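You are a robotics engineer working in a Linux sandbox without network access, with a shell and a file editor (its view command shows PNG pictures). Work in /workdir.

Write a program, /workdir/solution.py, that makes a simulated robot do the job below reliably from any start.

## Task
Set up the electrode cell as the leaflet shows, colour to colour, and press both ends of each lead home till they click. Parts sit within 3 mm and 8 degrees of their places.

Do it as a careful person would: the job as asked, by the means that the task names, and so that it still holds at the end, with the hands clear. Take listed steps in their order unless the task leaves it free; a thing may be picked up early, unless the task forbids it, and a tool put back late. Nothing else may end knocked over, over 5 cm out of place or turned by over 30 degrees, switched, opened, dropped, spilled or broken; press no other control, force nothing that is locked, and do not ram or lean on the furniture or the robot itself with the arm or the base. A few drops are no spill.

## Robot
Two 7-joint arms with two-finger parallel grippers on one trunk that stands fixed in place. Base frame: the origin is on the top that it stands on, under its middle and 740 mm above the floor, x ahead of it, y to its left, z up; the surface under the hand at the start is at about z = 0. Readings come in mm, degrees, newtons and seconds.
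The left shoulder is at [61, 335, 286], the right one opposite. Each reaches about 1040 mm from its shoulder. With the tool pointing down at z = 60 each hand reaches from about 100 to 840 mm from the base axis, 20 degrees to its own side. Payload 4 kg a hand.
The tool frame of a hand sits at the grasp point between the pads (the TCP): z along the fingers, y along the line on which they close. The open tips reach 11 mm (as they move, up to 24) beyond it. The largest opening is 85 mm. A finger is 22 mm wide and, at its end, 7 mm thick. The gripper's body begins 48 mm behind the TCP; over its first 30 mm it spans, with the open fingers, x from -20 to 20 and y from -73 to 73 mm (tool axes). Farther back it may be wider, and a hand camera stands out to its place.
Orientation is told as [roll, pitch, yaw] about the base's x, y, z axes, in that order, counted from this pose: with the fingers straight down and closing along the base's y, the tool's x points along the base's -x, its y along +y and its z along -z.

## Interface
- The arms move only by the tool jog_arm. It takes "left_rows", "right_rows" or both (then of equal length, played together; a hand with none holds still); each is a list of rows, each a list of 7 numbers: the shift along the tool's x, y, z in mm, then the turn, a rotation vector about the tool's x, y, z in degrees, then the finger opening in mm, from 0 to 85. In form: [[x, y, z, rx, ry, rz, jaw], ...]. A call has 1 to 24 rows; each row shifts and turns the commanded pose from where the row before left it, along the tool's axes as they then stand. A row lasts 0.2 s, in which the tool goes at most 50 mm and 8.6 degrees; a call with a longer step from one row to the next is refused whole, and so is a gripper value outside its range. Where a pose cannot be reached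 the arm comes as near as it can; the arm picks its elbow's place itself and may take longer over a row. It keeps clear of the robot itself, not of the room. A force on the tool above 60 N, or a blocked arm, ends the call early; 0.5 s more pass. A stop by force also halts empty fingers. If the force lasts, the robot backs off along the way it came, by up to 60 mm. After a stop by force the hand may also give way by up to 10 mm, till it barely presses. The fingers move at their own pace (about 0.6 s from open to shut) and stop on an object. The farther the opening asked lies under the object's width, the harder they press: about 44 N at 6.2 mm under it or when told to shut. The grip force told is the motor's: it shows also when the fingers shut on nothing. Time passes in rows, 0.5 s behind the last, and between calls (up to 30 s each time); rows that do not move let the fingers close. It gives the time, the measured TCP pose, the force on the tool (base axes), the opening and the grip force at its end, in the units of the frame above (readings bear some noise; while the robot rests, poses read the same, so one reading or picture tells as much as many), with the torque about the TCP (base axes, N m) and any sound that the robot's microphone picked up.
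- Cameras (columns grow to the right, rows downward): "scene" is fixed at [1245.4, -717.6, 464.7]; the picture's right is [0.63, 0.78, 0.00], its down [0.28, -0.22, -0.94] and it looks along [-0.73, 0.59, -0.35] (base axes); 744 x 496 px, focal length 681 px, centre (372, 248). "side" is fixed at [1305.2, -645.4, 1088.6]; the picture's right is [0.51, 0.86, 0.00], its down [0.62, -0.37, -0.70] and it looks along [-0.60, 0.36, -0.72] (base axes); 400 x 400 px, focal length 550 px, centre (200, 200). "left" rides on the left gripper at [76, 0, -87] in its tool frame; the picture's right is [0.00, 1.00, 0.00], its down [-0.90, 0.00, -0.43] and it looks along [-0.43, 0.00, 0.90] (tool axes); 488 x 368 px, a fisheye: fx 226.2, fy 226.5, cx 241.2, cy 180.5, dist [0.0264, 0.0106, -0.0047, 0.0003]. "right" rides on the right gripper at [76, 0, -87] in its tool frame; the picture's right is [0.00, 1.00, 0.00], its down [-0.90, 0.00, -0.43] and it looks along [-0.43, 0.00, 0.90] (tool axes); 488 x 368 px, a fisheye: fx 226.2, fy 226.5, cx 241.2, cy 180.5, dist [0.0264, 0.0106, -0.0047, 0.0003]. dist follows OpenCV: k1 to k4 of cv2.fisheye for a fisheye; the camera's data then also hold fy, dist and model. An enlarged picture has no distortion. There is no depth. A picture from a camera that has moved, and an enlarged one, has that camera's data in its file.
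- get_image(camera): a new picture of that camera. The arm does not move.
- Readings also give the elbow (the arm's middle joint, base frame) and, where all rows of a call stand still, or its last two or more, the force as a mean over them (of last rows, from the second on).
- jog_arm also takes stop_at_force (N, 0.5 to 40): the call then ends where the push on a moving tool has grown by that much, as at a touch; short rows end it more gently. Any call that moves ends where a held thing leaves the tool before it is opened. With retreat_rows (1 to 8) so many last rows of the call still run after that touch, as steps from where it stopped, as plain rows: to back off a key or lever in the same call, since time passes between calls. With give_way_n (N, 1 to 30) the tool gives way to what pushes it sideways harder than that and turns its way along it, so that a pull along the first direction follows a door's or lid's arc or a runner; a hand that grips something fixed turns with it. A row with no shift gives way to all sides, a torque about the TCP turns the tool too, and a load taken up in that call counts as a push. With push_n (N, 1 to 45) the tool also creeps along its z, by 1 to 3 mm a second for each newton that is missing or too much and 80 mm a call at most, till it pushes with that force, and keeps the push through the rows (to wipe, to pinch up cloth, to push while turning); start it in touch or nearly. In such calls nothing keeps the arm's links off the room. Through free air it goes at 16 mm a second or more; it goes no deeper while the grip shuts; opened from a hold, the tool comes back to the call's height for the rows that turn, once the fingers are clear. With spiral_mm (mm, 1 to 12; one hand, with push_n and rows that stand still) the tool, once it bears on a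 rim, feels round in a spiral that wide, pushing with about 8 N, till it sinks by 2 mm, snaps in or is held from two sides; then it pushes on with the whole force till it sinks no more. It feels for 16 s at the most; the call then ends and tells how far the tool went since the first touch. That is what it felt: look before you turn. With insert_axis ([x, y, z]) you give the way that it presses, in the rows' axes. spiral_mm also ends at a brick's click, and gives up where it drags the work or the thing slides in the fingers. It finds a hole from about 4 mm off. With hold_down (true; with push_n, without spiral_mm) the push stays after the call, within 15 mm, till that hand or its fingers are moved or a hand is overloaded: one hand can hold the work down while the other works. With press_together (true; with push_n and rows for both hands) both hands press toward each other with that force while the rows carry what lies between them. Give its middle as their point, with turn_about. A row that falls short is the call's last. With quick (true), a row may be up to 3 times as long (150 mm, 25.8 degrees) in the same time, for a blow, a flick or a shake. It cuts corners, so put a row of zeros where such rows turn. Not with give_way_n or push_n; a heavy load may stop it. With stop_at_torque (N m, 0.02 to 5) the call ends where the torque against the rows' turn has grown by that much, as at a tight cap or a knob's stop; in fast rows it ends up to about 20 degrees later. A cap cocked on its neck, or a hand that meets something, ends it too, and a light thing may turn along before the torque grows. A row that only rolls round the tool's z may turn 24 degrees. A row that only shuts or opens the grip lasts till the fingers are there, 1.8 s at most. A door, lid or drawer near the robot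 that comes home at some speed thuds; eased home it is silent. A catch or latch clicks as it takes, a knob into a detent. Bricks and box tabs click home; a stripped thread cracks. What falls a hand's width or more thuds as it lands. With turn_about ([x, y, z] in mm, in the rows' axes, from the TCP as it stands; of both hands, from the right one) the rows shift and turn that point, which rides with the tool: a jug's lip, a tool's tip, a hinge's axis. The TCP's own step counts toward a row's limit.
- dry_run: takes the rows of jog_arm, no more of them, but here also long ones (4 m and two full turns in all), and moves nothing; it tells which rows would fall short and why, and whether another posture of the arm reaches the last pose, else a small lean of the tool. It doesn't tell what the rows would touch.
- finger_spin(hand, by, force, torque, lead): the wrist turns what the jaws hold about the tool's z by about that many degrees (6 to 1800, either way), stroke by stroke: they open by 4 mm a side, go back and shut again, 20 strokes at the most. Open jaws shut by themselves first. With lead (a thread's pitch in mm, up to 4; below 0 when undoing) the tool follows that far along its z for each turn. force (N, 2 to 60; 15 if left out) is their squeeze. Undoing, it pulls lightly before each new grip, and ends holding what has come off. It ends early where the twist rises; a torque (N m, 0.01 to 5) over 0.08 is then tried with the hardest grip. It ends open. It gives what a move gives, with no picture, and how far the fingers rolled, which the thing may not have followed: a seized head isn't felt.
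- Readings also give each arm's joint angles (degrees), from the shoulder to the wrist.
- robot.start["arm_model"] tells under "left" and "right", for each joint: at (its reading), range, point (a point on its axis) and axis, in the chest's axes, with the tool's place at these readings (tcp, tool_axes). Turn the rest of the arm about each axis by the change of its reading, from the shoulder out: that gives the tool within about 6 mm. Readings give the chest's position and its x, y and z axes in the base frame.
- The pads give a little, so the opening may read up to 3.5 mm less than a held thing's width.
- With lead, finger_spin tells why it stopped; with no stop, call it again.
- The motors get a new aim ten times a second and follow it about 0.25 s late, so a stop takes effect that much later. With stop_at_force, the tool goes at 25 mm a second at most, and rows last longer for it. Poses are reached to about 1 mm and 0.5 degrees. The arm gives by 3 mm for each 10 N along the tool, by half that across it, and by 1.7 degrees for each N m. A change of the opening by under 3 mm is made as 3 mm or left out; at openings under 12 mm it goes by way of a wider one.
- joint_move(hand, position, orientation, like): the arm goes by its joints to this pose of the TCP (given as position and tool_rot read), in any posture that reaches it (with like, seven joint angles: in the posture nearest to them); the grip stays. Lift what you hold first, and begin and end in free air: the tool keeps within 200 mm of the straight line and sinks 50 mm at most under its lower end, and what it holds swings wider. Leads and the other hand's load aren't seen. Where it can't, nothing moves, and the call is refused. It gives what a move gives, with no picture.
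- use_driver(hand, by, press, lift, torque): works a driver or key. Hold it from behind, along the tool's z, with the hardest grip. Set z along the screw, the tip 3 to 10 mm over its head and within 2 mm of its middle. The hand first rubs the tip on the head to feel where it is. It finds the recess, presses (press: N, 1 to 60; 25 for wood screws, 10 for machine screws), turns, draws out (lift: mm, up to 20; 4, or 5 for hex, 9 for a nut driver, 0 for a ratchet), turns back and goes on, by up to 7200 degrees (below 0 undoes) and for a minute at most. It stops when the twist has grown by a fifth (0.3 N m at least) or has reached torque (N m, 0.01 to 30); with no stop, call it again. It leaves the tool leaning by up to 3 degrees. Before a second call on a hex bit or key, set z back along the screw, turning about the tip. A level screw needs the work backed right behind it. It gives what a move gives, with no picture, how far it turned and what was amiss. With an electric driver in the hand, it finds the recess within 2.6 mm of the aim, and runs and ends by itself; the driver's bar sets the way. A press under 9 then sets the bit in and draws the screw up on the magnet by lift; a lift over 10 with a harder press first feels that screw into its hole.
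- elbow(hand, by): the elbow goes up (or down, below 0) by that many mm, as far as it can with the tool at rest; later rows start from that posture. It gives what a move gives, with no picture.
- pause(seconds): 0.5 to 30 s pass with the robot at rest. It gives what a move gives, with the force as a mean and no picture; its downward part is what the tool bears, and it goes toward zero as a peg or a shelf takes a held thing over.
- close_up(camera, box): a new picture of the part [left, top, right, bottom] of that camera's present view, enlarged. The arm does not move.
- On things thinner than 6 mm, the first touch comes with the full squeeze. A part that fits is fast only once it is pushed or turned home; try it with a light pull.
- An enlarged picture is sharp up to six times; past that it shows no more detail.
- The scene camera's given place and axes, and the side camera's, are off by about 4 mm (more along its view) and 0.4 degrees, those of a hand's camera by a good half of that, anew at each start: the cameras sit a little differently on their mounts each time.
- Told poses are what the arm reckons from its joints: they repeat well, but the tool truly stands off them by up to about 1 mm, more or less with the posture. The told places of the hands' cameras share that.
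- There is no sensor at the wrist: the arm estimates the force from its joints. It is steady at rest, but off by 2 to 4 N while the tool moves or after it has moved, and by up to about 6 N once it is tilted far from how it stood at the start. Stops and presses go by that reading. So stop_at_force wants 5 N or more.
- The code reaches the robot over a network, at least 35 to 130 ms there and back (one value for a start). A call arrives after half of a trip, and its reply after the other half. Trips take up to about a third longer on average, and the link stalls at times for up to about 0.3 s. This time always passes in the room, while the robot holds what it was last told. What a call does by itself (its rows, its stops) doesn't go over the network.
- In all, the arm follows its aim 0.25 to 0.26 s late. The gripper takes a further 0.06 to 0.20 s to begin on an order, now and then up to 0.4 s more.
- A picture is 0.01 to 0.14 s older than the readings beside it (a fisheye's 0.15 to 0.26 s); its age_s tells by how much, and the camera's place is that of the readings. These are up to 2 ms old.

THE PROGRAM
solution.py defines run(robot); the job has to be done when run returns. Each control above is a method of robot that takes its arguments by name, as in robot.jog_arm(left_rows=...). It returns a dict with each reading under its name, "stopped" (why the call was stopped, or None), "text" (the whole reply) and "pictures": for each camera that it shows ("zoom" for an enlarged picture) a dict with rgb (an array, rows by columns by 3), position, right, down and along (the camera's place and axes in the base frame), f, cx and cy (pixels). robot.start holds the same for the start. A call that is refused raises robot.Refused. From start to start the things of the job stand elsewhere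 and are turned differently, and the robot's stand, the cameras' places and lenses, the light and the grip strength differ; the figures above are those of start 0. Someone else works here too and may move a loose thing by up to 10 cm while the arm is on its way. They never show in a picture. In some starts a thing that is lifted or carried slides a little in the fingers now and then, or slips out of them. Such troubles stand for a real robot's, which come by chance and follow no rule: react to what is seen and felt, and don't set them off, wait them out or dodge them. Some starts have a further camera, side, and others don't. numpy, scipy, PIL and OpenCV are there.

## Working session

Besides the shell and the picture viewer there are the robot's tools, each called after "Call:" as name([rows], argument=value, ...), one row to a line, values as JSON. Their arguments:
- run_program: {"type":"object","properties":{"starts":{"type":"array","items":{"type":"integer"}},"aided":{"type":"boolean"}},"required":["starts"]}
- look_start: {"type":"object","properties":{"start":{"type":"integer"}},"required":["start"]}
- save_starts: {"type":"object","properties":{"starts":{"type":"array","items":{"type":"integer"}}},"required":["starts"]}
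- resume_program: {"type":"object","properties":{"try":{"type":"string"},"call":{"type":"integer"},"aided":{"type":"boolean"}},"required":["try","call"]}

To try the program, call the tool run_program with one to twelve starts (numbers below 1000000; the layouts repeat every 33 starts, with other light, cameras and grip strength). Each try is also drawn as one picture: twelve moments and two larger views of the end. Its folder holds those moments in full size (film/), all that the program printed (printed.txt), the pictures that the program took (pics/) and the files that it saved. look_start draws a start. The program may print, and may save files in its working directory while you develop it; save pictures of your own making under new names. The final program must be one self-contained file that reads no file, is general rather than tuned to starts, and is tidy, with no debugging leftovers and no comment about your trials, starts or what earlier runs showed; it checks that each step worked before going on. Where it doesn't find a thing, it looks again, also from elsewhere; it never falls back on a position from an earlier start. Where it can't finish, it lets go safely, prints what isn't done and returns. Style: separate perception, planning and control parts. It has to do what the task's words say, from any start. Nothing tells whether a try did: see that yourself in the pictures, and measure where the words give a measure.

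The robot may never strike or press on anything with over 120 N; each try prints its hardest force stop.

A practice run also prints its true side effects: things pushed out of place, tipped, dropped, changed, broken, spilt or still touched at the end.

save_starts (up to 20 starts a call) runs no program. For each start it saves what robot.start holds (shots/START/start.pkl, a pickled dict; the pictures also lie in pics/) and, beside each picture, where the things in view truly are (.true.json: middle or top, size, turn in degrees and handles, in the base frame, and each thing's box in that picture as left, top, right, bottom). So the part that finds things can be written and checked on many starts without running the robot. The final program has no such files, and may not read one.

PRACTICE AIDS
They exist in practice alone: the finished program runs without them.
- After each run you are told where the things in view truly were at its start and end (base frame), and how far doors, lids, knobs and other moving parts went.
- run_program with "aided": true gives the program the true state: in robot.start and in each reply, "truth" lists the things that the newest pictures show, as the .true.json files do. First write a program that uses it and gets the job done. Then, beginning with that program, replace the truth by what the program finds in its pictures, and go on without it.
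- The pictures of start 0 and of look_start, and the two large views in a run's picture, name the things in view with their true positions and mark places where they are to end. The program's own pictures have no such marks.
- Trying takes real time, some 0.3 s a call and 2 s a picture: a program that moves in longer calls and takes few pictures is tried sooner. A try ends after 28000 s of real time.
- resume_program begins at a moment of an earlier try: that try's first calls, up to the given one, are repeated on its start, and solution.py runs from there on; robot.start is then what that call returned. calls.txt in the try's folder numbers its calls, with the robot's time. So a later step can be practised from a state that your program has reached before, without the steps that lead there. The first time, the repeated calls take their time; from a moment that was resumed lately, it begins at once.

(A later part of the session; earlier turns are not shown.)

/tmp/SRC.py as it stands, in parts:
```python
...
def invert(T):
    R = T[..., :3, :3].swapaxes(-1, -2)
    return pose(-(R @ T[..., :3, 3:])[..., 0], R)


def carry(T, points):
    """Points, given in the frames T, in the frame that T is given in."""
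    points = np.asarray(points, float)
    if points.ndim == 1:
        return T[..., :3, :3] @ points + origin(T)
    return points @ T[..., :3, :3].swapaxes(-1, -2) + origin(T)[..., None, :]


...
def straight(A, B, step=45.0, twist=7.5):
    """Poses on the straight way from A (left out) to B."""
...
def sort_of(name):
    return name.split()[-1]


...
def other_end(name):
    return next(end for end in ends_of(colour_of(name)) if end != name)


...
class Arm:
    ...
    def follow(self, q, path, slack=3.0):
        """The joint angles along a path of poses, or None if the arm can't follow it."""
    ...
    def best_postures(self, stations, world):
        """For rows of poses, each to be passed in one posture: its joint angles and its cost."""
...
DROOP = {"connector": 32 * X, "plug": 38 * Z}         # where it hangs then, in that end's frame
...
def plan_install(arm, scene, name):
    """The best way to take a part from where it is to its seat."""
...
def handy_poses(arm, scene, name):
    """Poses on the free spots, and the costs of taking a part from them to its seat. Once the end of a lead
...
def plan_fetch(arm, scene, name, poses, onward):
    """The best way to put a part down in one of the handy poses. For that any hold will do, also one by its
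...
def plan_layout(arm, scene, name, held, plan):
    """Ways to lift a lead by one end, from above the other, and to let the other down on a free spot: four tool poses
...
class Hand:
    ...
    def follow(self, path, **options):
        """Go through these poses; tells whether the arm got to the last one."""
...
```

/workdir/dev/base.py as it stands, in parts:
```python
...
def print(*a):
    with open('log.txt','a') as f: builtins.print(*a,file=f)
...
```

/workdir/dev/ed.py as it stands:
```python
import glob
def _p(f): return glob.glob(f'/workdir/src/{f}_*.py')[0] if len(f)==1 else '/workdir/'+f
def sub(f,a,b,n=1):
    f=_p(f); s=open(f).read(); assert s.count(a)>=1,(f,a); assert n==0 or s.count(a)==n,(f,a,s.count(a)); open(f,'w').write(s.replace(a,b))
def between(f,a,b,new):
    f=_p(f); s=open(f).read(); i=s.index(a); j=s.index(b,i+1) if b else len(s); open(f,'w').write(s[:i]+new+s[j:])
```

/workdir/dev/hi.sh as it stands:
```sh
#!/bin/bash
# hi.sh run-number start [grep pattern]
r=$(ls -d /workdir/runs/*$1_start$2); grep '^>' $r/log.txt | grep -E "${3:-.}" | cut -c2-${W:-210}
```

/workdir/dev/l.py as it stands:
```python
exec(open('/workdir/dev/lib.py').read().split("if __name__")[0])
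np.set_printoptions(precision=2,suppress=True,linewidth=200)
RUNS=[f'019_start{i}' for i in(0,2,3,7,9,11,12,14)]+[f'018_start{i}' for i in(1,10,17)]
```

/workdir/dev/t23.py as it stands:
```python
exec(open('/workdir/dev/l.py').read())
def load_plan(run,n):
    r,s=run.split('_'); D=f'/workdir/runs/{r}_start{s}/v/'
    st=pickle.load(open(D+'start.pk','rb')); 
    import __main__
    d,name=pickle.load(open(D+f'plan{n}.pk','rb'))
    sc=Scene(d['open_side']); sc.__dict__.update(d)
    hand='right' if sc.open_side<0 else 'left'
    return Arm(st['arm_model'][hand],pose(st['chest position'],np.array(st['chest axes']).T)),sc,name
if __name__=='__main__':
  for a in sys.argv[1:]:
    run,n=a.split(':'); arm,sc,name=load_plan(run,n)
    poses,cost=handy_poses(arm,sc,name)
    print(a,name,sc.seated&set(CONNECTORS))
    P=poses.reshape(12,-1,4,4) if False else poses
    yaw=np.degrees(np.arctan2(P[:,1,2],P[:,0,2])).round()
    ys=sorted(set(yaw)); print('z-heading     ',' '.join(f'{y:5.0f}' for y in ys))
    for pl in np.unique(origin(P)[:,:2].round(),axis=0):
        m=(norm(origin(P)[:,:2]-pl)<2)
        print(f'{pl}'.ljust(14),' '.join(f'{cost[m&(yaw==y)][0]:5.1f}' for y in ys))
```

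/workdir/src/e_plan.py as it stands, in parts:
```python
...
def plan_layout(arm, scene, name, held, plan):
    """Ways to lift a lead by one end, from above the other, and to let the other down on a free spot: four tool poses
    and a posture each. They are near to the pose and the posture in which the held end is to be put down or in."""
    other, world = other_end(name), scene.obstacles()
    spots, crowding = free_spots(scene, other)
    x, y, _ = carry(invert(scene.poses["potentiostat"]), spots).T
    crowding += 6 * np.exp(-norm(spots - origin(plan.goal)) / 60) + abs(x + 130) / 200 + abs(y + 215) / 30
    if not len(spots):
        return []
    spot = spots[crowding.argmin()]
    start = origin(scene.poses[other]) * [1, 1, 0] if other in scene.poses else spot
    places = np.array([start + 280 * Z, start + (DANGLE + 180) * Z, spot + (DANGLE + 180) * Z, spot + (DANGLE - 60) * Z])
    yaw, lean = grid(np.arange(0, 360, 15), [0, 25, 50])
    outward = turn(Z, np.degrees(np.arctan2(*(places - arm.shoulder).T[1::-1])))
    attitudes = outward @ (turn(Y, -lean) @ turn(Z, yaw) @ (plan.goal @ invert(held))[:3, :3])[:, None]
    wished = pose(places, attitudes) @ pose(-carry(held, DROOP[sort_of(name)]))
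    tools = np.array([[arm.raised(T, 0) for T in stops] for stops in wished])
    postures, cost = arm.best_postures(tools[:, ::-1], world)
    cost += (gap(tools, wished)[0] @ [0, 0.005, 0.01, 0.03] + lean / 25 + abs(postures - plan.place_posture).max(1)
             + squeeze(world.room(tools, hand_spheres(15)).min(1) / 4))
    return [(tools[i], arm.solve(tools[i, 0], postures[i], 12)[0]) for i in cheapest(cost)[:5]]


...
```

```bash
cd /workdir; cat src/d_motion.py; cat dev/t26.py; cat dev/dbg.py
```

```text
# ======================================================================================
# Planning
# ======================================================================================

class Arm:
    """Kinematics of one arm."""

    UPPER, FORE, WRIST = 421.0, 314.0, 310.0
    SWIVELS = np.array([0.0, -22, 22, -45, 45, -70, 70])

    def __init__(self, model, chest):
        self.limits = np.radians(model["range"])
        self.limits[3, 0] = np.radians(12)                # never quite stretched
        self.axes = unit(model["axis"]) @ chest[:3, :3].T
        self.points = carry(chest, model["point"])
        self.tool = chest @ pose(model["tcp"], np.array(model["tool_axes"]).T)
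        self.tool, self.points, self.axes = self.forward(-np.radians(model["at"]))
        self.shoulder = np.r_[self.points[0, :2], self.points[1, 2]]
        self.base = frame(Z, np.cross(self.axes[1], Z))
        self.signs = np.sign([a @ self.base[:, 2 - i % 2] for i, a in enumerate(self.axes)])

    def forward(self, q):
        """Tool pose, and a point and the direction of each joint's axis."""
        turns = turn(self.axes, np.degrees(q))
        joints = pose(self.points - (turns @ self.points[..., None])[..., 0], turns)
        T, points, axes = np.eye(4), [], []
        for i in range(7):
            T = T @ joints[..., i, :, :]
            points.append(carry(T, self.points[i]))
            axes.append(T[..., :3, :3] @ self.axes[i])
        return T @ self.tool, np.stack(points, -2), np.stack(axes, -2)

    def solve(self, T, q, rounds=4):
        """The joint angles nearest to q that reach T, and by how much they miss it."""
        for _ in range(rounds):
            now, points, axes = self.forward(q)
            error = np.r_[(origin(T) - origin(now)) / 300, np.radians(rotvec(T[:3, :3] @ now[:3, :3].T))]
            J = np.c_[np.cross(axes, origin(now) - points) / 300, axes].T
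            step = J.T @ np.linalg.solve(J @ J.T + 3e-4 * np.eye(6), error)
            q = q + step * min(1.0, 0.3 / max(abs(step).max(), 1e-9))
        return q, 300 * norm(error)

    def slack(self, q):
        """Degrees from each joint to its nearer end."""
        return np.degrees(np.minimum(q - self.limits[:, 0], self.limits[:, 1] - q))

    def follow(self, q, path, slack=3.0):
        """The joint angles along a path of poses, or None if the arm can't follow it."""
        slack = np.minimum(slack, self.slack(q) - 0.5)
        track = []
        for T in path:
            q, miss = self.solve(T, q, 3)
            if miss > 3 or (self.slack(q) < slack).any():
                return None
            track.append(q)
        return np.array(track)

    def postures(self, T):
        """Joint angles for each swivel of the elbow and either bend of the wrist; the elbows."""
        reach = (origin(T) - self.WRIST * axis(T, 2) - self.shoulder)[..., None, :] @ self.base
        length = norm(reach)[..., None]
        u = reach / length
        along = np.minimum((length ** 2 + self.UPPER ** 2 - self.FORE ** 2) / (2 * length), self.UPPER - 1e-3)
        up = unit(Z - u * u[..., 2:])
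        swivel = np.radians(self.SWIVELS)[:, None]
        out = up * np.cos(swivel) + np.cross(u, up) * np.sin(swivel)
        elbow = u * along + out * np.sqrt(self.UPPER ** 2 - along ** 2)
        upper, fore = unit(elbow), unit(reach - elbow)
        hinge = unit(np.cross(out, u)) * self.signs[3]
        a1 = np.degrees(np.arctan2(upper[..., 1], upper[..., 0]))
        a2, a4 = angle(upper, Z), angle(upper, fore) * self.signs[3]
        R = turn(Z, a1) @ turn(Y, a2)
        hinge = (hinge[..., None, :] @ R)[..., 0, :]
        a3 = np.degrees(np.arctan2(-hinge[..., 0], hinge[..., 1]))
        R = R @ turn(Z, a3) @ turn(Y, a4)
        back = abs(a3) > 110                              # the same place with the shoulder leaning back
        a1, a2, a3 = a1 + 180 * back, np.where(back, -a2, a2), a3 + 180 * back
        W = R.swapaxes(-1, -2) @ self.base.T @ T[..., None, :3, :3] @ self.tool[:3, :3].T @ self.base
        a5 = np.degrees(np.arctan2(W[..., 1, 2], W[..., 0, 2]))
        a6 = np.degrees(np.arccos(np.clip(W[..., 2, 2], -1, 1)))
        a7 = np.degrees(np.arctan2(W[..., 2, 1], -W[..., 2, 0]))
        q = np.concatenate([np.stack([a1, a2, a3, a4, a5, a6, a7], -1),
                            np.stack([a1, a2, a3, a4, a5 + 180, -a6, a7 + 180], -1)], -2)
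        return np.radians((q * self.signs + 180) % 360 - 180), elbow @ self.base.T + self.shoulder

    def raised(self, T, height):
        """A pose lifted to at least this height, and drawn in as far as the arm's length asks."""
        T = shifted(T, Z * max(0.0, height - T[2, 3]))
        reach = origin(T) - self.WRIST * axis(T, 2) - self.shoulder
        excess = norm(reach[:2]) - np.sqrt(max((self.UPPER + self.FORE - 13) ** 2 - reach[2] ** 2, 0))
        return shifted(T, -unit(reach * [1, 1, 0]) * max(excess, 0))

    def links(self, elbow, wrist):
        """Spheres round the upper arm and the forearm."""
        s = np.linspace(0, 1, 6)[:-1, None]
        elbow, wrist = elbow[..., None, :], wrist[..., None, :]
        parts = np.broadcast_arrays(elbow + 0.7 * s * (self.shoulder - elbow), elbow + (s + 0.1) * (wrist - elbow))
        return np.concatenate(parts, -2), 65.0

    def spheres(self, q):
        T, points, _ = self.forward(q)
        return self.links(points[..., 3, :], origin(T) - self.WRIST * axis(T, 2))

    def best_postures(self, stations, world):
        """For rows of poses, each to be passed in one posture: its joint angles and its cost."""
        q, elbow = self.postures(stations)
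        slack = self.slack(q).min(1)
        wrist = origin(stations) - self.WRIST * axis(stations, 2)
        room = np.tile(world.clearance(*self.links(elbow, wrist[..., None, :])).min(1), 2)
        cost = (np.exp(-np.maximum(slack, 0) / 12).sum(-1) * 3 + np.tile(abs(self.SWIVELS), 2) / 45
                + (abs(q[:, 0, :, 4]) / 2.5) ** 4 + np.exp(-np.maximum(room, 0) / 25))
        cost[(slack.min(-1) < 6) | (room < 0) | (np.ptp(q, axis=1).max(-1) > 1.2)] = np.inf
        best, rows = cost.argmin(1), np.arange(len(q))
        return q[rows, 0, best], cost[rows, best]


FINGERS = box([-14, 14], [-60, 60], [-60, 26])          # where they may be, in the tool frame


def hand_spheres(opening, load=None):
    """Spheres that cover gripper, camera, wrist and what is held: centres (tool frame), radii."""
    face, tip = opening / 2, tip_reach(opening)
    knuckle, corner = (face + 7.5, tip - 44.5), (face + 25.5, tip - 51)
    crank = np.array([55.2, -63.5]) + opening / 85 * np.array([6.9, -23.8])
    rows = []
    for start, end, count, xs, radius in [
            ((face + 3.5, tip - 3.5), (face + 3.5, tip - 34), 6, (-7.5, 0, 7.5), 3.5),
            ((face + 9.5, tip - 10.5), (face + 9.5, tip - 38), 5, (-3, 3), 4.2),
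            (knuckle, corner, 3, (-7, 7), 9), (corner, crank, 4, (-6, 6), 11),
            (crank, (30.6, -83.5), 2, (0,), 17), (knuckle, (13.2, -77.5), 3, (-12, 12), 10)]:
        for y, z in np.linspace(start, end, count):
            rows += [(x, side * y, z, radius) for x in xs for side in (-1, 1)]
    rows += [(0, y, -82, 25) for y in (-20, 20)] + [(0, 0, z, 49) for z in (-122, -150)]
    rows += [(0, 0, z, 58) for z in (-190, -230, -270, -310)]
    rows += [(-41, y, z, 20) for y in (-7, 7) for z in (-99, -113)] + [(79, 0, -102, 27), (52, 0, -115, 22)]
    rows = np.array(rows) if load is None else np.r_[rows, load]
    return rows[:, :3], rows[:, 3]


def swing(A, B, s, long_way):
    """Rotations between those of two poses: the tool's z swings over while it rolls evenly."""
    hinge, degrees = unit(np.cross(axis(A, 2), axis(B, 2))), angle(axis(A, 2), axis(B, 2))
    rest = (turn(hinge, degrees) @ A[:3, :3]).T @ B[:3, :3]
    roll = np.degrees(np.arctan2(rest[1, 0], rest[0, 0]))
    roll -= 360 * np.sign(roll) * long_way
    return turn(hinge, s * degrees) @ A[:3, :3] @ turn(Z, s * roll), degrees + abs(roll)


def plan_route(arm, world, spheres, start, q, stations, posture, cruise):
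    """Ways to the first of the stations, from where the arm can go on through the others.

    Each way is a list of legs: (poses, None) for rows, (pose, joint angles) for a joint move.
    """
    goal = stations[0]
    onward = np.concatenate([[goal]] + [straight(a, b) for a, b in zip(stations, stations[1:])])
    need = np.minimum(12.0, world.room(np.array([start, goal]), spheres) - 1)
    below = max((spheres[1] - spheres[0] @ T[2, :3]).max() for T in (start, goal))
    lowest = max(min(start[2, 3], goal[2, 3]), cruise + below)
    heights = [lowest] + [h for h in (110, 160, 200, 240, 290, 350, 420, 480) if h > lowest + 15]

    def clear(tools, track=None):
        off = origin(tools)[:, None] - origin(np.array([start, goal]))
        wanted = need + 0.15 * norm(off[..., :2]) + np.minimum(0.15 * abs(off[..., 2]), np.maximum(2 - need, 0))
        wanted = np.minimum(12.0, wanted.min(1))
        return ((world.room(tools, spheres) >= wanted).all()
                and (track is None or world.clearance(*arm.spheres(track)).min() > -8))

    def vertical(A, B):
        return straight(A, B, 20) if gap(A, B)[0] > 1e-6 else np.zeros((0, 4, 4))

    for long_way in (False, True):
        tries = 0
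        for height in heights:
            A, B = arm.raised(start, height), arm.raised(goal, height)
            count = int(np.ceil(max(1, gap(A, B)[0] / 21, swing(A, B, 1.0, long_way)[1] / 4)))
            s = np.arange(1, count + 1) / count
            across = pose(origin(A) + s[:, None] * (origin(B) - origin(A)), swing(A, B, s, long_way)[0])
            legs = [vertical(start, A), across, vertical(B, goal)]
            if tries < 2 and clear(np.concatenate(legs)):
                tries += 1
                rows = np.concatenate([leg[::-2][::-1] for leg in legs])
                track = arm.follow(q, np.concatenate([rows, onward]))
                if track is not None and world.clearance(*arm.spheres(track)).min() > -8:
                    yield [(rows, None)]
                    break
    for height in heights:
        A, B = arm.raised(start, height), arm.raised(goal, height)
        up, down = vertical(start, A), vertical(B, goal)
        rise, sink = arm.follow(q, [start, *up]), arm.follow(arm.solve(goal, posture, 12)[0], [goal, *vertical(goal, B)])
        if rise is None or sink is None:
            continue
        track = np.linspace(rise[-1], sink[-1], 49)
        tools = arm.forward(track)[0]
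        if clear(np.concatenate([up, tools[1:-1], down]), track):
            chord = np.linspace(origin(A), origin(B), 49)
            wide = norm(origin(tools) - chord).max() > 140 or tools[:, 2, 3].min() < min(A[2, 3], B[2, 3]) - 35
            stops = [i + abs(track[i:i + 13, 5]).clip(0, 0.3).argmax() for i in (12, 28) if wide]       # not with a straight wrist
            hops = [(tools[i], track[i]) for i in stops] + [(B, sink[-1])]
            yield [(up, None), *hops, (down, None)]


def plan_escape(arm, world, spheres, q):
    """For an arm that finds no way on: a joint move to somewhere near, higher up and with its joints more free.
    Gives the pose and the posture, or None if there is little to gain."""
    track = np.linspace(q, q + np.random.default_rng(0).normal(0, 0.25, (400, 7)), 9, axis=1)
    tools = arm.forward(track)[0]
    room, height = world.room(tools, spheres), tools[..., 2, 3]
    slack = np.minimum(arm.slack(track).min(-1), np.degrees(abs(track[..., 5])))
    freedom = np.minimum(slack, 35) + np.minimum(height, 330) / 20 - norm(origin(tools - tools[0, 0])) / 40
    safe = (room > min(room[0, 0] - 1, 25)) & (height > height[0, 0] - 3) & (world.clearance(*arm.spheres(track)) > -8)
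    gain = (freedom[:, -1] - freedom[:, 0]) * safe.all(1)
    return (tools[gain.argmax(), -1], track[gain.argmax(), -1]) if gain.max() > 10 else None


def plan_view(arm, world, q, target, distance, steepness=(90, 75, 60), avoid=(), dislike=None, spare=18.0):
    """Hand poses and postures to see a target from, best first, and not along the ways to avoid.
    What is to dislike about other ways is told by a function."""
    bearing, elevation, roll = grid(np.arange(0, 360, 30), steepness, np.arange(0, 360, 30))
    way = heading(bearing, elevation)
    cost = abs(elevation - steepness[0]) / (25 if len(steepness) > 2 else 3)
    keep = world.in_sight(target + way * distance, target, spare) & ((elevation < 90) | (bearing == 0))
    for other in avoid:
        keep &= angle(way, other) > 28
    way, roll, cost = way[keep], roll[keep], cost[keep]
    if dislike and len(way):
        ways, which = np.unique(way, axis=0, return_inverse=True)
        cost += dislike(ways)[which.ravel()]
    R = frame(-way, X) @ turn(Z, roll) @ turn(Y, np.interp(distance, [200, 250, 380], [17, 7, 3]))
    tools = pose(target + way * distance - R @ origin(CAMERA), R)
    room = world.room(tools, hand_spheres(85))
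    tools, cost = tools[room > 14], cost[room > 14]
    if not len(tools):
        return []
    postures, strain = arm.best_postures(tools[:, None], world)
    cost += strain + abs(postures - q).max(-1) * 1.2
    return [(tools[i], postures[i]) for i in np.argsort(cost)[:4] if np.isfinite(cost[i])]
exec(open('/workdir/dev/t23.py').read().split("if __name__")[0])
for a in sys.argv[1:]:
    run,n=a.split(':'); arm,sc,name=load_plan(run,n); T=sc.poses[name]
    G,h=grasps(name,T,0.2); print(a,origin(T),axis(T,2),'tail',axis(T,0),len(G),is_overhung(sc,name))
    p,c=pick_costs(arm,sc,name,T@G,22); print(' pick finite',np.isfinite(c).sum(),(c+h).min()); t=time.time()
    hp=handy_poses(arm,sc,name); print(" ideal",hp[1].min()); f=plan_fetch(arm,sc,name,*hp); print(' fetch',f.cost,f.goal is not None and (origin(f.goal),np.degrees(np.arctan2(f.goal[1,2],f.goal[0,2])).round()),'install',plan_install(arm,sc,name).cost,f'{time.time()-t:.1f}s')


# ---- dev harness ----
import pickle, builtins, time, os, functools, traceback
np.set_printoptions(precision=1,suppress=True,linewidth=200)
def log(*a):
    with open('log.txt','a') as f: builtins.print(*a,file=f)
T0=time.time(); LIMIT=[1600,75]
TAG=['']; COUNT=[0]; TRUTH={}; CLOCK=[0]
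_call=Link.call
def call(self,control,**kw):
    if COUNT[0]>LIMIT[0] or time.time()-T0>LIMIT[1]*60: raise RuntimeError('dev limit')
    try: r=_call(self,control,**kw)
    except Trouble as e:
        log('> REFUSED',e)
        if control!='joint_move': raise RuntimeError(str(e))
        raise
    COUNT[0]+=1; CLOCK[0]=r.get('clock',CLOCK[0])
    for t in r.get('truth',[]) or []: TRUTH[t['name']]=dict(t,n=COUNT[0])
    extra=[x[:150] for x in r['text'].split('\n') if x and not x.startswith(('left_','right_','chest','clock','right joints','left joints'))] if control not in('get_image','close_up') else []
    h=kw.get('hand') or ('left' if 'left_rows' in kw else 'right')
    if control in('jog_arm','joint_move'):
        opts={k:(np.round(v,2).tolist() if k=='insert_axis' else v) for k,v in kw.items() if k not in('left_rows','right_rows','hand','position','orientation','like')}
        log(f"  #{COUNT[0]} t{r['clock']} {control[:5]} {h[0]}{len(kw.get(h+'_rows',[]))}",r[h+'_position'],np.round(r[h+'_tool_rot']).astype(int).tolist(),'F',r[h+'_force'],'o',r[h+'_opening'],opts or '',extra or '')
    return r
Link.call=call
_view=Hand.view
def view(self,picture):
    v=_view(self,picture)
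    n=f"v{COUNT[0]:04d}_{TAG[0].replace(' ','-')}"
    os.makedirs('v',exist_ok=True)
    pic={k:x for k,x in picture.items() if k!='rgb'}; pic['png']=cv2.imencode('.png',picture['rgb'][...,::-1],[cv2.IMWRITE_PNG_COMPRESSION,1])[1]
    pickle.dump(dict(pic=pic,hand=self.name,tool=self.pose,opening=self.opening,correction=self.correction,cast=self.cast,truth=dict(TRUTH),clock=CLOCK[0],
        far=WORKER[0].observer.scene_camera.correction if WORKER else None,poses=dict(SCENE[0].poses) if SCENE else {},seated=set(SCENE[0].seated) if SCENE else set(),held=getattr(WORKER[0],'held',None) if WORKER else None),open('v/'+n+'.pkl','wb'))
    return v
Hand.view=view
SCENE=[]; WORKER=[]
_ji=Job.__init__
def ji(self,robot):
    os.makedirs('v',exist_ok=True); s={k:robot.start[k] for k in('arm_model','chest position','chest axes')}
    s['pictures']={k:{**p,'rgb':p['rgb'].shape} for k,p in robot.start['pictures'].items()}; pickle.dump(s,open('v/start.pk','wb'))
    _ji(self,robot); SCENE.append(self.scene); WORKER.append(self.worker)
    pickle.dump(s,open('v/start.pk','wb'))
    for t in robot.start.get('truth',[]): TRUTH[t['name']]=dict(t,n=0)
Job.__init__=ji
def scene_pic(link,target,radius,tag,cam='scene'):
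    p=link.robot.start['pictures'][cam]; v=(target-p['position'])@frame(p['along'],p['right']); c=np.array([p['cx'],p['cy']])+p['f']*v[:2]/v[2]; h=p['f']*radius/v[2]
    r=link.call('close_up',camera=cam,box=[int(x) for x in (*np.maximum(c-h,0),*np.minimum(c+h,[744,496]))])['pictures']['zoom']
    pic={k:x for k,x in r.items() if k!='rgb'}; pic['png']=cv2.imencode('.png',r['rgb'][...,::-1])[1]; W=WORKER[0]
    pickle.dump(dict(pic=pic,hand=cam,tool=W.hand.pose,opening=W.hand.opening,correction=np.eye(4),cast=np.ones(3),truth=dict(TRUTH),clock=CLOCK[0],poses=dict(SCENE[0].poses),seated=set(SCENE[0].seated),held=W.held),open(f'v/v{COUNT[0]:04d}_{tag}.pkl','wb'))
TN={'holder':'electrode holder','glass':'glass cell','magnet':'stirring magnet','lid':'cell lid','yellow electrode':'yellow gas tube'}
def tr(name):
    t=TRUTH.get(TN.get(name,name))
    return f"true#{t['n']} {np.array(t['centre']).astype(int).tolist()} y{t['yaw']:.0f} t{t['tilt']}" if t else ''
def fmt(x):
    if isinstance(x,np.ndarray) and x.shape!=(4,4): return str(x) if x.shape==(3,) else ''
    if isinstance(x,Cord): return 'z'+str(x.places[::4,2].round().astype(int).tolist())+' e'+str(np.minimum(x.errors[::4],9).round().astype(int).tolist())
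    if isinstance(x,Hoist): return f'Hoist({x.cost:.1f}'+(')' if x.tool is None else f' at {origin(x.tool)} hang {x.hang:.0f} to {origin(x.touchdown)})')
    if isinstance(x,Plan): return f"Plan({x.cost:.1f})" if x.grasp is None else f"Plan({x.cost:.1f} tilt {np.degrees(np.arctan2(x.grasp[2,0],-x.grasp[2,2])):.0f} G{origin(x.grasp)} to {fmt(x.goal)})"
    if isinstance(x,np.ndarray) and x.shape==(4,4): return f"{origin(x)}z{np.round(axis(x,2),2).tolist()}y{np.degrees(np.arctan2(x[1,0],x[0,0])):.1f}"
    if isinstance(x,(float,np.floating)): return f"{x:.2f}"
    if isinstance(x,list): return f'[{len(x)}]'
    if isinstance(x,tuple): return ' '.join(map(fmt,x))
    return str(x)[:60]
DEPTH=[0]
def trace(owner,fn,tag=True,pose_=True,pre=False):
    f=getattr(owner,fn) if owner else globals()[fn]
    def g(*a,**k):
        name=next((x for x in a if isinstance(x,str)),''); old=TAG[0]; P=SCENE[0].poses if SCENE else {}; was=P.get(name)
        if tag: TAG[0]=f"{fn}-{name}"
        if pre: log('>'+' '*DEPTH[0]+f"#{COUNT[0]} {fn} {name} ...")
        DEPTH[0]+=1; t=time.process_time()
        try: r=f(*a,**k)
        except Trouble as e:
            log('>'+' '*(DEPTH[0]-1)+f"#{COUNT[0]} {fn} {name} TROUBLE {e}",tr(name)); raise
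        finally: DEPTH[0]-=1; TAG[0]=old
        now=P.get(name); t=time.process_time()-t
        log('>'+' '*DEPTH[0]+f"#{COUNT[0]} {fn} {name}",'' if r is None else '= '+fmt(r),*([fmt(now),f"d{origin(now)-origin(was)}" if was is not None and now is not was else '',tr(name)] if pose_ and now is not None else []),f'cpu{t:.0f}' if t>3 else '')
        return r
    setattr(owner,fn,g) if owner else globals().__setitem__(fn,g)
for fn in('inspect','inspect_end','inspect_cord','sight','align_scene_camera','refine','in_hand','survey','calibrate','check','find_sockets'):
    if hasattr(Observer,fn): trace(Observer,fn)
for fn in('take','insert','let_go','put_down','drag','press_home','fetch','hoist','lay_out'):
    if hasattr(Worker,fn): trace(Worker,fn,pose_=fn=='let_go')
for fn in('attempt','shake_out'):
    if hasattr(Job,fn): trace(Job,fn,pose_=False)
trace(Helper,'park',False,False); trace(Hand,'hold_down',False,False)
for fn in('plan_install','plan_fetch','plan_hoist','plan_nudge','find_leaflet'):
    if fn in globals(): trace(None,fn,False,False)
_sk=Observer.sketch
def sk(self,names,*a,**k):
    _sk(self,names,*a,**k)
    for n in names: log('> sketch',n,fmt(self.scene.poses.get(n)),tr(n))
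Observer.sketch=sk
_fit=fit
def fit(*a,**k):
    r=_fit(*a,**k)
    if traceback.extract_stack(limit=2)[0].name not in('best_fit','<genexpr>','<listcomp>','calibrate'): log(f'>      share {r[1]:.2f}')
    return r
_lu=Hand.line_up
def lu(self,goal,way,d):
    a=_lu(self,goal,way,d); e=origin(self.pose-goal); GOAL[0]=goal; return a
Hand.line_up=lu
GOAL=[None]; CURVE=[]
_pr=Hand.press
def pr(self,goal,way,idle,*a):
    g=self.go; cur=[]
    def note(): F=self.force-idle; cur.append(f"{origin(goal-self.pose)@way:.1f}:{-F@way:.0f}"+(f"/{norm(F-way*(F@way)):.0f}" if norm(F-way*(F@way))>4 else '')+('!' if 'heard' in self.link.reply['text'] else ''))
    def go(*a,**k): r=g(*a,**k); note(); return r
    note(); self.go=go; e=origin(self.pose-goal)
    try: r=_pr(self,goal,way,idle,*a)
    finally: del self.go
    log('>     press',e-way*(e@way),' '.join(cur[-9:])); return r
Hand.press=pr
_sp=SceneCamera.picture
def sp(self,target,radius):
    c=self.link.close_up; got=[]; self.link.close_up=lambda *a:(got.append(c(*a)),got[0])[1]
    try: v=_sp(self,target,radius)
    finally: del self.link.close_up
    r=got[0]; pic={k:x for k,x in r.items() if k!='rgb'}; pic['png']=cv2.imencode('.png',r['rgb'][...,::-1],[cv2.IMWRITE_PNG_COMPRESSION,1])[1]; W=WORKER[0]; t=W.hand.pose
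    pickle.dump(dict(pic=pic,hand='scene',tool=t,opening=W.hand.opening,correction=invert(t)@self.correction@t,cast=self.cast,truth=dict(TRUTH),clock=CLOCK[0],poses=dict(SCENE[0].poses),seated=set(SCENE[0].seated),held=W.held),open(f"v/v{COUNT[0]:04d}_far{TAG[0].replace(' ','-')}.pkl",'wb'))
    return v
SceneCamera.picture=sp
_si=Observer.sight
def si(self,name,held,helper):
    r=_si(self,name,held,helper); t=TRUTH.get(name); h=TRUTH.get(SEATS[name][0]); P=self.hand.pose@r
    s=f">   sight moved {origin(r-held)} {gap(r,held)[1]:.0f}deg"
    if t and h and name in CONNECTORS:
        e=origin(P-self.scene.seat(name))[:2]-(np.array(t['centre'])-3.5*heading(t['yaw'])-h['centre'])[:2]; s+=f" err {e} true tilt {t['tilt']} believed {angle(axis(P,2),Z):.0f}"
    log(s); return r
Observer.sight=si
_fe=Scene.find_ends
def fe(self,*a):
    r=_fe(self,*a); log('>      ends',r,self.doubtful or '',*(['WEDGED',self.wedged] if self.wedged else []),[len(x) for x in self.cables.values()]); return r
Scene.find_ends=fe
_ph=plan_install
def plan_install(arm,scene,name,_f=_ph):
    if sort_of(name) in TAILS: pickle.dump(({k:v for k,v in scene.__dict__.items() if k!='kinds'},name),open(f'v/plan{COUNT[0]}.pk','wb'))
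    return _f(arm,scene,name)
_sk2=Hand.seek
def sk2(self,way):
    a=self.pose; _sk2(self,way); log(f'>     seek from {origin(GOAL[0]-a)@way:.1f} to {origin(GOAL[0]-self.pose)@way:.1f}',origin(self.pose-a))
Hand.seek=sk2
_cal=calibrate
def calibrate(series,h):
    c=_cal(series,h); log('> calib',origin(c@CAMERA)-origin(CAMERA),np.round(rotvec(c[:3,:3]),2).tolist(),*[np.array([carry(t@c@invert(t),s) for t,s in S]).round(1).tolist() for S in series]); return c
_tv=Hand.travel
def tv(self,world,stations,posture,cruise=0.0):
    r=_tv(self,world,stations,posture,cruise)
    if not r:
        log('>     no route',self.name,origin(self.aim),origin(stations[0]))
        pickle.dump(dict(solids=world.solids,sp=self.spheres(),start=self.aim,q=self.joints,st=stations,po=posture,cruise=cruise,hand=self.name),open(f'v/route{COUNT[0]}.pk','wb'))
    return r
Hand.travel=tv
_run=run
def run(robot):
    try: _run(robot)
    except Exception as e: log('> EXC',repr(e),[f'{f.name}:{f.lineno}' for f in traceback.extract_tb(e.__traceback__)][-7:]); builtins.print('EXC',repr(e))
    log('> end cpu',round(time.process_time()),'clock',CLOCK[0])
```

```bash
cd /workdir; cat dev/t23.py | head -20; for r in 71 61 49; do ls runs/048_start$r/v/plan*; done; W=200 dev/hi.sh 048 71 | sed -n '/shake_out\|plan_fetch\|lay_out/p' | head
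```

```text
exec(open('/workdir/dev/l.py').read())
def load_plan(run,n):
    r,s=run.split('_'); D=f'/workdir/runs/{r}_start{s}/v/'
    st=pickle.load(open(D+'start.pk','rb')); 
    import __main__
    d,name=pickle.load(open(D+f'plan{n}.pk','rb'))
    sc=Scene(d['open_side']); sc.__dict__.update(d)
    hand='right' if sc.open_side<0 else 'left'
    return Arm(st['arm_model'][hand],pose(st['chest position'],np.array(st['chest axes']).T)),sc,name
if __name__=='__main__':
  for a in sys.argv[1:]:
    run,n=a.split(':'); arm,sc,name=load_plan(run,n)
    poses,cost=handy_poses(arm,sc,name)
    print(a,name,sc.seated&set(CONNECTORS))
    P=poses.reshape(12,-1,4,4) if False else poses
    yaw=np.degrees(np.arctan2(P[:,1,2],P[:,0,2])).round()
    ys=sorted(set(yaw)); print('z-heading     ',' '.join(f'{y:5.0f}' for y in ys))
    for pl in np.unique(origin(P)[:,:2].round(),axis=0):
        m=(norm(origin(P)[:,:2]-pl)<2)
        print(f'{pl}'.ljust(14),' '.join(f'{cost[m&(yaw==y)][0]:5.1f}' for y in ys))
runs/048_start71/v/plan589.pk
runs/048_start71/v/plan616.pk
runs/048_start71/v/plan645.pk
runs/048_start71/v/plan776.pk
runs/048_start61/v/plan375.pk
runs/048_start61/v/plan413.pk
runs/048_start61/v/plan428.pk
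runs/048_start61/v/plan480.pk
runs/048_start61/v/plan507.pk
runs/048_start61/v/plan572.pk
runs/048_start61/v/plan609.pk
runs/048_start61/v/plan647.pk
runs/048_start61/v/plan685.pk
runs/048_start61/v/plan723.pk
runs/048_start61/v/plan760.pk
runs/048_start49/v/plan1039.pk
runs/048_start49/v/plan1148.pk
runs/048_start49/v/plan1173.pk
runs/048_start49/v/plan1346.pk
runs/048_start49/v/plan1373.pk
runs/048_start49/v/plan1573.pk
runs/048_start49/v/plan723.pk
runs/048_start49/v/plan785.pk
runs/048_start49/v/plan947.pk
runs/048_start49/v/plan996.pk
 #282 plan_fetch green plug = Plan(6.3 tilt 120 G[ 2.9 22.6 -4. ] to [ 700.2 -333.4    6. ]z[1.0, -0.05, 0.0]y87.4) 
  #295 lay_out green plug  
#304 shake_out green plug  cpu6
#415 shake_out green plug TROUBLE the green plug isn't found true#415 [877, -637, -734] y-29 t90
#503 shake_out green plug TROUBLE the green plug isn't found true#503 [877, -637, -734] y-29 t90
#580 shake_out green plug TROUBLE the green plug isn't found true#580 [877, -637, -734] y-29 t90
 #589 plan_fetch blue connector = Plan(8.7 tilt 75 G[ 0.4 21.1 -6.8] to [ 460.3 -258.1    7.5]z[0.82, -0.57, 0.0]y55.2) 
 #616 plan_fetch blue connector = Plan(8.5 tilt 75 G[ 6.4 20.1 -6.8] to [ 400.3 -258.     7.5]z[0.93, -0.36, 0.0]y68.9) 
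 #659 lay_out blue connector  
 #776 plan_fetch red connector = Plan(9.7 tilt -75 G[ 0.5 21.1 -6.8] to [ 700.3 -258.4    7.5]z[-0.62, -0.78, 0.0]y-38.3) 
```

```bash
cd /workdir; cat dev/l.py | head -30; cat > dev/t37.py <<'E'
exec(open('/workdir/dev/t23.py').read().split("if __name__")[0])
import glob
for a in sys.argv[1:]:
    run,n=a.split(':'); arm,sc,name=load_plan(run,n)
    if other_end(name) in sc.seated: continue
    t=time.time(); plan=plan_install(arm,sc,name); kind='install'
    if plan.cost==np.inf: plan=plan_fetch(arm,sc,name,*handy_poses(arm,sc,name)); kind='fetch'
    if plan.cost==np.inf: print(a,name,'no plan'); continue
    held=invert(plan.grasp); t=time.time()
    ways=plan_layout(arm,sc,name,held,plan); out=[]
    for stops,po in ways:
        path=np.concatenate([[stops[0]]]+[straight(a_,b) for a_,b in zip(stops,stops[1:])])
        out.append(arm.follow(po,path) is not None)
    print(a,name,kind,round(plan.cost,1),out,[carry(T@held,DROOP[sort_of(name)]).round().tolist() for T in ways[0][0]] if ways else '',f'{time.time()-t:.1f}s')
E
python3 dev/t37.py 048_71:589 048_71:645 048_71:776 048_61:375 048_61:413 048_61:507 048_49:723 $(ls runs/048_start5[4578]/v/plan*.pk | sed 's/runs.\(048\)_start\([0-9]*\).v.plan\([0-9]*\).pk/\1_\2:\3/')
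```

```text
exec(open('/workdir/dev/lib.py').read().split("if __name__")[0])
np.set_printoptions(precision=2,suppress=True,linewidth=200)
RUNS=[f'019_start{i}' for i in(0,2,3,7,9,11,12,14)]+[f'018_start{i}' for i in(1,10,17)]
048_71:589 blue connector install 12.4 []  0.0s
048_71:645 blue connector install 10.5 []  0.0s
048_71:776 red connector install 11.1 [True, True, True, True, True] [[758.0, -130.0, 280.0], [664.0, -114.0, 580.0], [520.0, -333.0, 580.0], [520.0, -333.0, 340.0]] 0.3s
048_61:375 blue connector install 8.2 []  0.0s
048_61:413 blue connector install 8.2 []  0.0s
048_61:507 red connector install 8.3 [True] [[632.0, -107.0, 280.0], [563.0, -100.0, 580.0], [399.0, -333.0, 580.0], [399.0, -333.0, 340.0]] 0.1s
048_49:723 blue connector fetch 8.5 []  0.0s
048_54:358 blue connector install 10.4 []  0.0s
048_54:414 green connector install 66.0 [True] [[664.0, -200.0, 280.0], [569.0, -174.0, 580.0], [399.0, -334.0, 580.0], [399.0, -334.0, 340.0]] 0.1s
048_54:446 green connector install 8.5 []  0.1s
048_54:562 red connector install 15.1 [True, True, True, True, True] [[692.0, -162.0, 280.0], [627.0, -146.0, 580.0], [519.0, -334.0, 580.0], [519.0, -334.0, 340.0]] 0.3s
048_54:589 red connector install 68.5 [True, True, True, True, True] [[640.0, -258.0, 280.0], [640.0, -258.0, 580.0], [519.0, -334.0, 580.0], [519.0, -334.0, 340.0]] 0.1s
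048_54:619 red connector install 5.9 [True, True, True, True, True] [[640.0, -260.0, 280.0], [640.0, -260.0, 580.0], [519.0, -334.0, 580.0], [519.0, -334.0, 340.0]] 0.1s
048_55:280 blue connector fetch 9.5 [True, True, True, True, True] [[685.0, -210.0, 280.0], [685.0, -210.0, 580.0], [740.0, -335.0, 580.0], [740.0, -335.0, 340.0]] 0.1s
048_55:307 blue connector install 9.4 [True, True, True, True, True] [[685.0, -210.0, 280.0], [685.0, -210.0, 580.0], [500.0, -334.0, 580.0], [500.0, -334.0, 340.0]] 0.2s
048_55:367 green connector install 11.1 [True, True, True, True, True] [[723.0, -197.0, 280.0], [622.0, -168.0, 580.0], [500.0, -334.0, 580.0], [500.0, -334.0, 340.0]] 0.2s
048_55:394 green connector install 5.0 [True, True, True, True, True] [[722.0, -199.0, 280.0], [630.0, -174.0, 580.0], [500.0, -334.0, 580.0], [500.0, -334.0, 340.0]] 0.1s
048_55:501 red connector install 11.6 [True, True, True, True, True] [[857.0, -213.0, 280.0], [774.0, -190.0, 580.0], [680.0, -335.0, 580.0], [680.0, -335.0, 340.0]] 0.1s
048_55:528 red connector install 10.1 [True, True, True, True, True] [[857.0, -213.0, 280.0], [857.0, -213.0, 580.0], [740.0, -335.0, 580.0], [740.0, -335.0, 340.0]] 0.1s
048_57:302 blue connector fetch 8.8 []  0.0s
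048_57:329 blue connector install 14.2 []  0.0s
048_57:356 blue connector install 11.4 [True] [[646.0, -100.0, 280.0], [506.0, -93.0, 580.0], [401.0, -333.0, 580.0], [401.0, -333.0, 340.0]] 0.0s
048_57:424 green connector install 13.4 [True, True, True, True, True] [[794.0, -276.0, 280.0], [794.0, -276.0, 580.0], [521.0, -333.0, 580.0], [521.0, -333.0, 340.0]] 0.1s
048_57:479 red connector install 9.1 []  0.1s
048_57:506 red connector install 7.9 []  0.0s
048_57:556 red connector fetch 3.6 [True, True, True, True, True] [[341.0, -333.0, 280.0], [341.0, -333.0, 580.0], [341.0, -333.0, 580.0], [341.0, -333.0, 340.0]] 0.1s
048_57:583 red connector install 5.5 [True, True, True, True, True] [[341.0, -333.0, 280.0], [341.0, -333.0, 580.0], [341.0, -333.0, 580.0], [341.0, -333.0, 340.0]] 0.1s
048_57:634 red connector install 4.8 [True, True, True, True, True] [[341.0, -333.0, 280.0], [341.0, -333.0, 580.0], [341.0, -333.0, 580.0], [341.0, -333.0, 340.0]] 0.1s
048_58:283 blue connector fetch 8.7 []  0.0s
048_58:310 blue connector install 9.7 []  0.0s
048_58:372 green connector install 6.3 [True, True, True, True, True] [[715.0, -158.0, 280.0], [715.0, -158.0, 580.0], [520.0, -332.0, 580.0], [520.0, -332.0, 340.0]] 0.1s
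048_58:424 red connector install 10.0 []  0.0s
048_58:449 red connector install 10.2 []  0.0s
048_58:476 red connector install 11.4 []  0.0s
048_58:503 red connector install 18.3 []  0.0s
048_58:530 red connector install 9.4 []  0.0s
```

```bash
cd /workdir; python3 - <<'E'
exec(open('/workdir/dev/ed.py').read())
sub('d','def best_postures(self, stations, world):','def best_postures(self, stations, world, play=1.2):')
sub('d','(np.ptp(q, axis=1).max(-1) > 1.2)','(np.ptp(q, axis=1).max(-1) > play)')
sub('e','arm.best_postures(tools[:, ::-1], world)','arm.best_postures(tools[:, ::-1], world, 2.2)')
E
python3 dev/t37.py 048_71:589 048_71:645 048_71:776 048_61:375 048_61:413 048_61:507 048_49:723 $(ls runs/048_start5[4578]/v/plan*.pk | sed 's/runs.\(048\)_start\([0-9]*\).v.plan\([0-9]*\).pk/\1_\2:\3/') | cut -c1-80; cat src/f_hand.py
```

```text
048_71:589 blue connector install 12.4 [True, False, True, True, True] [[804.0, 
048_71:645 blue connector install 10.5 [True, True, True, True, False] [[804.0, 
048_71:776 red connector install 11.1 [True, True, True, True, True] [[861.0, -1
048_61:375 blue connector install 8.2 [True, True, True, True, True] [[700.0, -3
048_61:413 blue connector install 8.2 [True, True, True, True, True] [[700.0, -3
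048_61:507 red connector install 8.3 [True, True, True, True, True] [[824.0, -12
048_49:723 blue connector fetch 8.5 [True, True, True, True, True] [[737.0, -83.
048_54:358 blue connector install 10.4 [True, True, True, True, True] [[771.0, -
048_54:414 green connector install 66.0 [True, True, True, True, False] [[803.0,
048_54:446 green connector install 8.5 [True, True, True, True, True] [[803.0, -
048_54:562 red connector install 15.1 [True, True, True, True, True] [[831.0, -1
048_54:589 red connector install 68.5 [True, True, True, True, True] [[640.0, -2
048_54:619 red connector install 5.9 [True, True, True, True, True] [[640.0, -26
048_55:280 blue connector fetch 9.5 [True, True, True, True, True] [[685.0, -210
048_55:307 blue connector install 9.4 [True, True, True, True, True] [[685.0, -2
048_55:367 green connector install 11.1 [True, True, True, True, True] [[967.0, 
048_55:394 green connector install 5.0 [True, True, True, True, True] [[961.0, -
048_55:501 red connector install 11.6 [True, True, True, True, True] [[857.0, -2
048_55:528 red connector install 10.1 [True, True, True, True, True] [[857.0, -2
048_57:302 blue connector fetch 8.8 [True, True, True, True, True] [[847.0, -111
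048_57:329 blue connector install 14.2 [True, True, True, True, True] [[847.0, -
048_57:356 blue connector install 11.4 [True, True, True, True, True] [[847.0, -
048_57:424 green connector install 13.4 [True, True, True, True, True] [[794.0, 
048_57:479 red connector install 9.1 [False, True, True, True, True] [[747.0, -2
048_57:506 red connector install 7.9 [True, True, True, True, True] [[747.0, -23
048_57:556 red connector fetch 3.6 [True, True, True, True, True] [[341.0, -333.
048_57:583 red connector install 5.5 [True, True, True, True, True] [[341.0, -33
048_57:634 red connector install 4.8 [True, True, True, True, True] [[341.0, -33
048_58:283 blue connector fetch 8.7 [True, True, True, True, True] [[692.0, -5.0
048_58:310 blue connector install 9.7 [True, True, True, True, True] [[692.0, -5
048_58:372 green connector install 6.3 [True, True, True, True, True] [[715.0, -
048_58:424 red connector install 10.0 [True, True, True, True, True] [[759.0, -5
048_58:449 red connector install 10.2 [True, True, True, True, True] [[759.0, -5
048_58:476 red connector install 11.4 [True, True, True, True, True] [[759.0, -5
048_58:503 red connector install 18.3 [True, True, True, True, True] [[742.0, -5
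048_58:530 red connector install 9.4 [True, True, True, True, True] [[740.0, -53


# ======================================================================================
# Control
# ======================================================================================

class Link:
    """The robot, with its newest reply and readings, and a count of the clicks that it heard."""

    def __init__(self, robot):
        self.robot, self.reply, self.readings, self.clicks = robot, robot.start, dict(robot.start), 0

    def call(self, control, **arguments):
        try:
            self.reply = getattr(self.robot, control)(**arguments)
        except self.robot.Refused as refusal:
            raise Trouble(f"{control} was refused: {refusal}") from None
        self.readings.update(self.reply)
        self.clicks += bool(re.search(r"heard:.*(snap|click)", self.reply["text"]))
        return self.reply

    def colour_cast(self, camera):
        return colour_cast(self.call("get_image", camera=camera)["pictures"][camera]["rgb"])

    def close_up(self, camera, place, radius):
        """An enlarged picture of a ball round a place, which is given in the camera's frame."""
        lens = self.robot.start["pictures"][camera]
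        half, size = lens["f"] * np.arctan(radius / norm(place)), np.array(lens["rgb"].shape[1::-1])
        spot = np.clip(project(place, *optics(lens)), min(half, 60), size - min(half, 60))
        corners = np.r_[np.maximum(spot - half, 0), np.minimum(spot + half, size)]
        return self.call("close_up", camera=camera, box=[int(round(c)) for c in corners])["pictures"]["zoom"]


class SceneCamera:
    """The fixed camera, which sees from the side what a hand's camera sees from above."""

    def __init__(self, link):
        self.link, self.told = link, camera_pose(link.robot.start["pictures"]["scene"])
        self.correction, self.cast = np.eye(4), link.colour_cast("scene")

    def picture(self, target, radius):
        picture = self.link.close_up("scene", carry(invert(self.correction @ self.told), target), radius)
        return View(picture, self.correction, self.cast)


class Hand:
    """One arm with its gripper and camera."""

    def __init__(self, link, name):
        start = link.robot.start
        self.link, self.name = link, name
        self.arm = Arm(start["arm_model"][name], pose(start["chest position"], np.array(start["chest axes"]).T))
        self.correction = np.eye(4)     # from the camera's told place to its true one
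        self.cast = np.ones(3)
        self.aim = self.pose            # the commanded pose
        self.jaw = min(self.opening, 85.0)
        self.load = None                # spheres round what is held

    def reading(self, what):
        return self.link.readings[f"{self.name}_{what}"]

    @property
    def pose(self):
        R = Rotation.from_euler("xyz", self.reading("tool_rot"), degrees=True).as_matrix()
        return pose(self.reading("position"), R @ DOWN)

    @property
    def joints(self):
        return np.radians(self.reading("joint angles"))

    @property
    def opening(self):
        return self.reading("opening")

    @property
    def force(self):
        return np.array(self.reading("force"))

    def spheres(self):
        return hand_spheres(self.opening, self.load)

    def solids(self):
        """This arm as an obstacle for the other."""
        tool, points, _ = self.arm.forward(self.joints)
        limbs = [post(a - 50 * unit(b - a), b + 50 * unit(b - a), 60) for a, b in (points[[1, 3]], points[[3, 5]])]
        return limbs + placed(tool, [post(-360 * Z, -100 * Z, 60), box([-62, 106], [-28, 28], [-140, -75]),
                                     box([-22, 22], [-76, 76], [-110, 25])])

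    def jog(self, rows, **options):
        rows = [[float(v) for v in row] + [float(self.jaw)] for row in rows]
        return self.link.call("jog_arm", **{f"{self.name}_rows": rows}, **options)

    def follow(self, path, **options):
        """Go through these poses; tells whether the arm got to the last one."""
        for first in range(0, len(path), 24):
            poses = np.array([self.aim, *path[first:first + 24]])
            steps = invert(poses[:-1]) @ poses[1:]
            reply = self.jog(np.c_[origin(steps), rotvec(steps[:, :3, :3])], **options)
            if reply["stopped"] or "out of reach" in reply["text"]:
                self.aim = self.pose
                if "on the row's line" in reply["text"]:
                    line = np.concatenate([straight(a, b, 0.2) for a, b in zip(poses, poses[1:])])
                    nearest, way = line[norm(origin(line - self.pose)).argmin()], unit(origin(poses[-1] - poses[0]))
                    self.aim = shifted(nearest, way * (origin(self.pose - nearest) @ way))
                return False
            self.aim = poses[-1]
        return True

    def go(self, goal, step=45.0, **options):
        return self.follow(straight(self.aim, goal, step), **options)

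    def feel(self, goal, step=2.5, force=6.0):
        """Go slowly till the tool touches something; tells whether it got there untouched."""
        return self.go(goal, step, stop_at_force=force)

    def line_up(self, goal, way, distances):
        """Come along a line to these distances before a goal. The arm lags behind its aim, steadily
        while it keeps its way: gives the aim that takes the tool to the goal."""
        aim = goal
        for distance in distances:
            if not self.feel(shifted(aim, -distance * way), 5):
                raise Trouble("something is in the hand's way")
            aim = self.aim @ invert(self.pose) @ goal
        return aim

    def seek(self, way):
        """Feel round, pressing lightly, for the hole whose rim the load bears on."""
        self.jog(np.zeros((2, 6)), push_n=8, spiral_mm=4, insert_axis=(way @ self.pose[:3, :3]).tolist())
        self.aim = self.pose

    def press(self, goal, way, idle, limit, step=2.0):
        """Push on step by step till it clicks, or the force has grown from the idle one by the limit,
        or the tool is at the goal. Tells whether the limit was reached."""
        clicks = self.link.clicks
        for _ in range(40):
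            push = (idle - self.force) @ way
            if self.link.clicks > clicks or push > limit or origin(self.pose - goal) @ way > 0:
                break
            sideways = self.force - idle + way * push
            self.go(shifted(self.aim, step * way + unit(sideways) * np.clip(norm(sideways) / 8 - 0.4, 0, 0.8)))
        return push > limit

    def hold_down(self, force):
        self.jog(np.zeros((2, 6)), push_n=force, hold_down=True)
        self.aim = self.pose

    def ease(self, way):
        """Take back the part of the aim that only presses along this way."""
        self.go(shifted(self.aim, way * min(origin(self.pose - self.aim) @ way, 0)))

    def rest(self, seconds=0.5):
        self.link.call("pause", seconds=seconds)

    def grip(self, jaw):
        self.jaw = float(np.clip(jaw, 0, 85))
        self.jog([np.zeros(6)])

    def joint_move(self, goal, posture):
        angles = Rotation.from_matrix(goal[:3, :3] @ DOWN).as_euler("xyz", degrees=True)
        reply = self.link.call("joint_move", hand=self.name, position=origin(goal).tolist(),
                               orientation=angles.tolist(), like=np.degrees(posture).tolist())
        arrived = not reply["stopped"] and max(gap(self.pose, goal)) < 6
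        self.aim = goal if arrived else self.pose
        return arrived

    def travel(self, world, stations, posture, cruise=0.0):
        """Go clear of everything to the first of the stations; tells whether there was a way."""
        if max(gap(self.aim, self.pose)) > 2.5:
            self.aim = self.pose
        for _ in range(3):
            start = self.aim
            for legs in plan_route(self.arm, world, self.spheres(), start, self.joints, stations, posture, cruise):
                try:
                    if all(self.follow(T) if like is None else self.joint_move(T, like) for T, like in legs):
                        return True
                except Trouble:
                    pass
                if self.link.reply["stopped"]:
                    raise Trouble("the arm was stopped on its way")
                if gap(start, self.aim)[0] > 0:
                    break
            else:
                if not self.get_free(world):
                    break
        return False

    def get_free(self, world):
        """Leave a tight place, or a strained posture; tells whether the hand went anywhere."""
        if world.room(self.aim, self.spheres()) < 12:
            return self.feel(shifted(self.aim, 60 * Z), 5, 10)
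        escape = plan_escape(self.arm, world, self.spheres(), self.joints)
        with suppress(Trouble):
            return escape is not None and self.joint_move(*escape)
        return False

    def view(self, picture):
        return View(picture, self.pose @ self.correction @ invert(self.pose), self.cast)

    def picture(self, target, radius):
        """An enlarged picture of a ball round the target."""
        self.rest()
        return self.view(self.link.close_up(self.name, carry(invert(self.pose @ CAMERA), target), radius))
```

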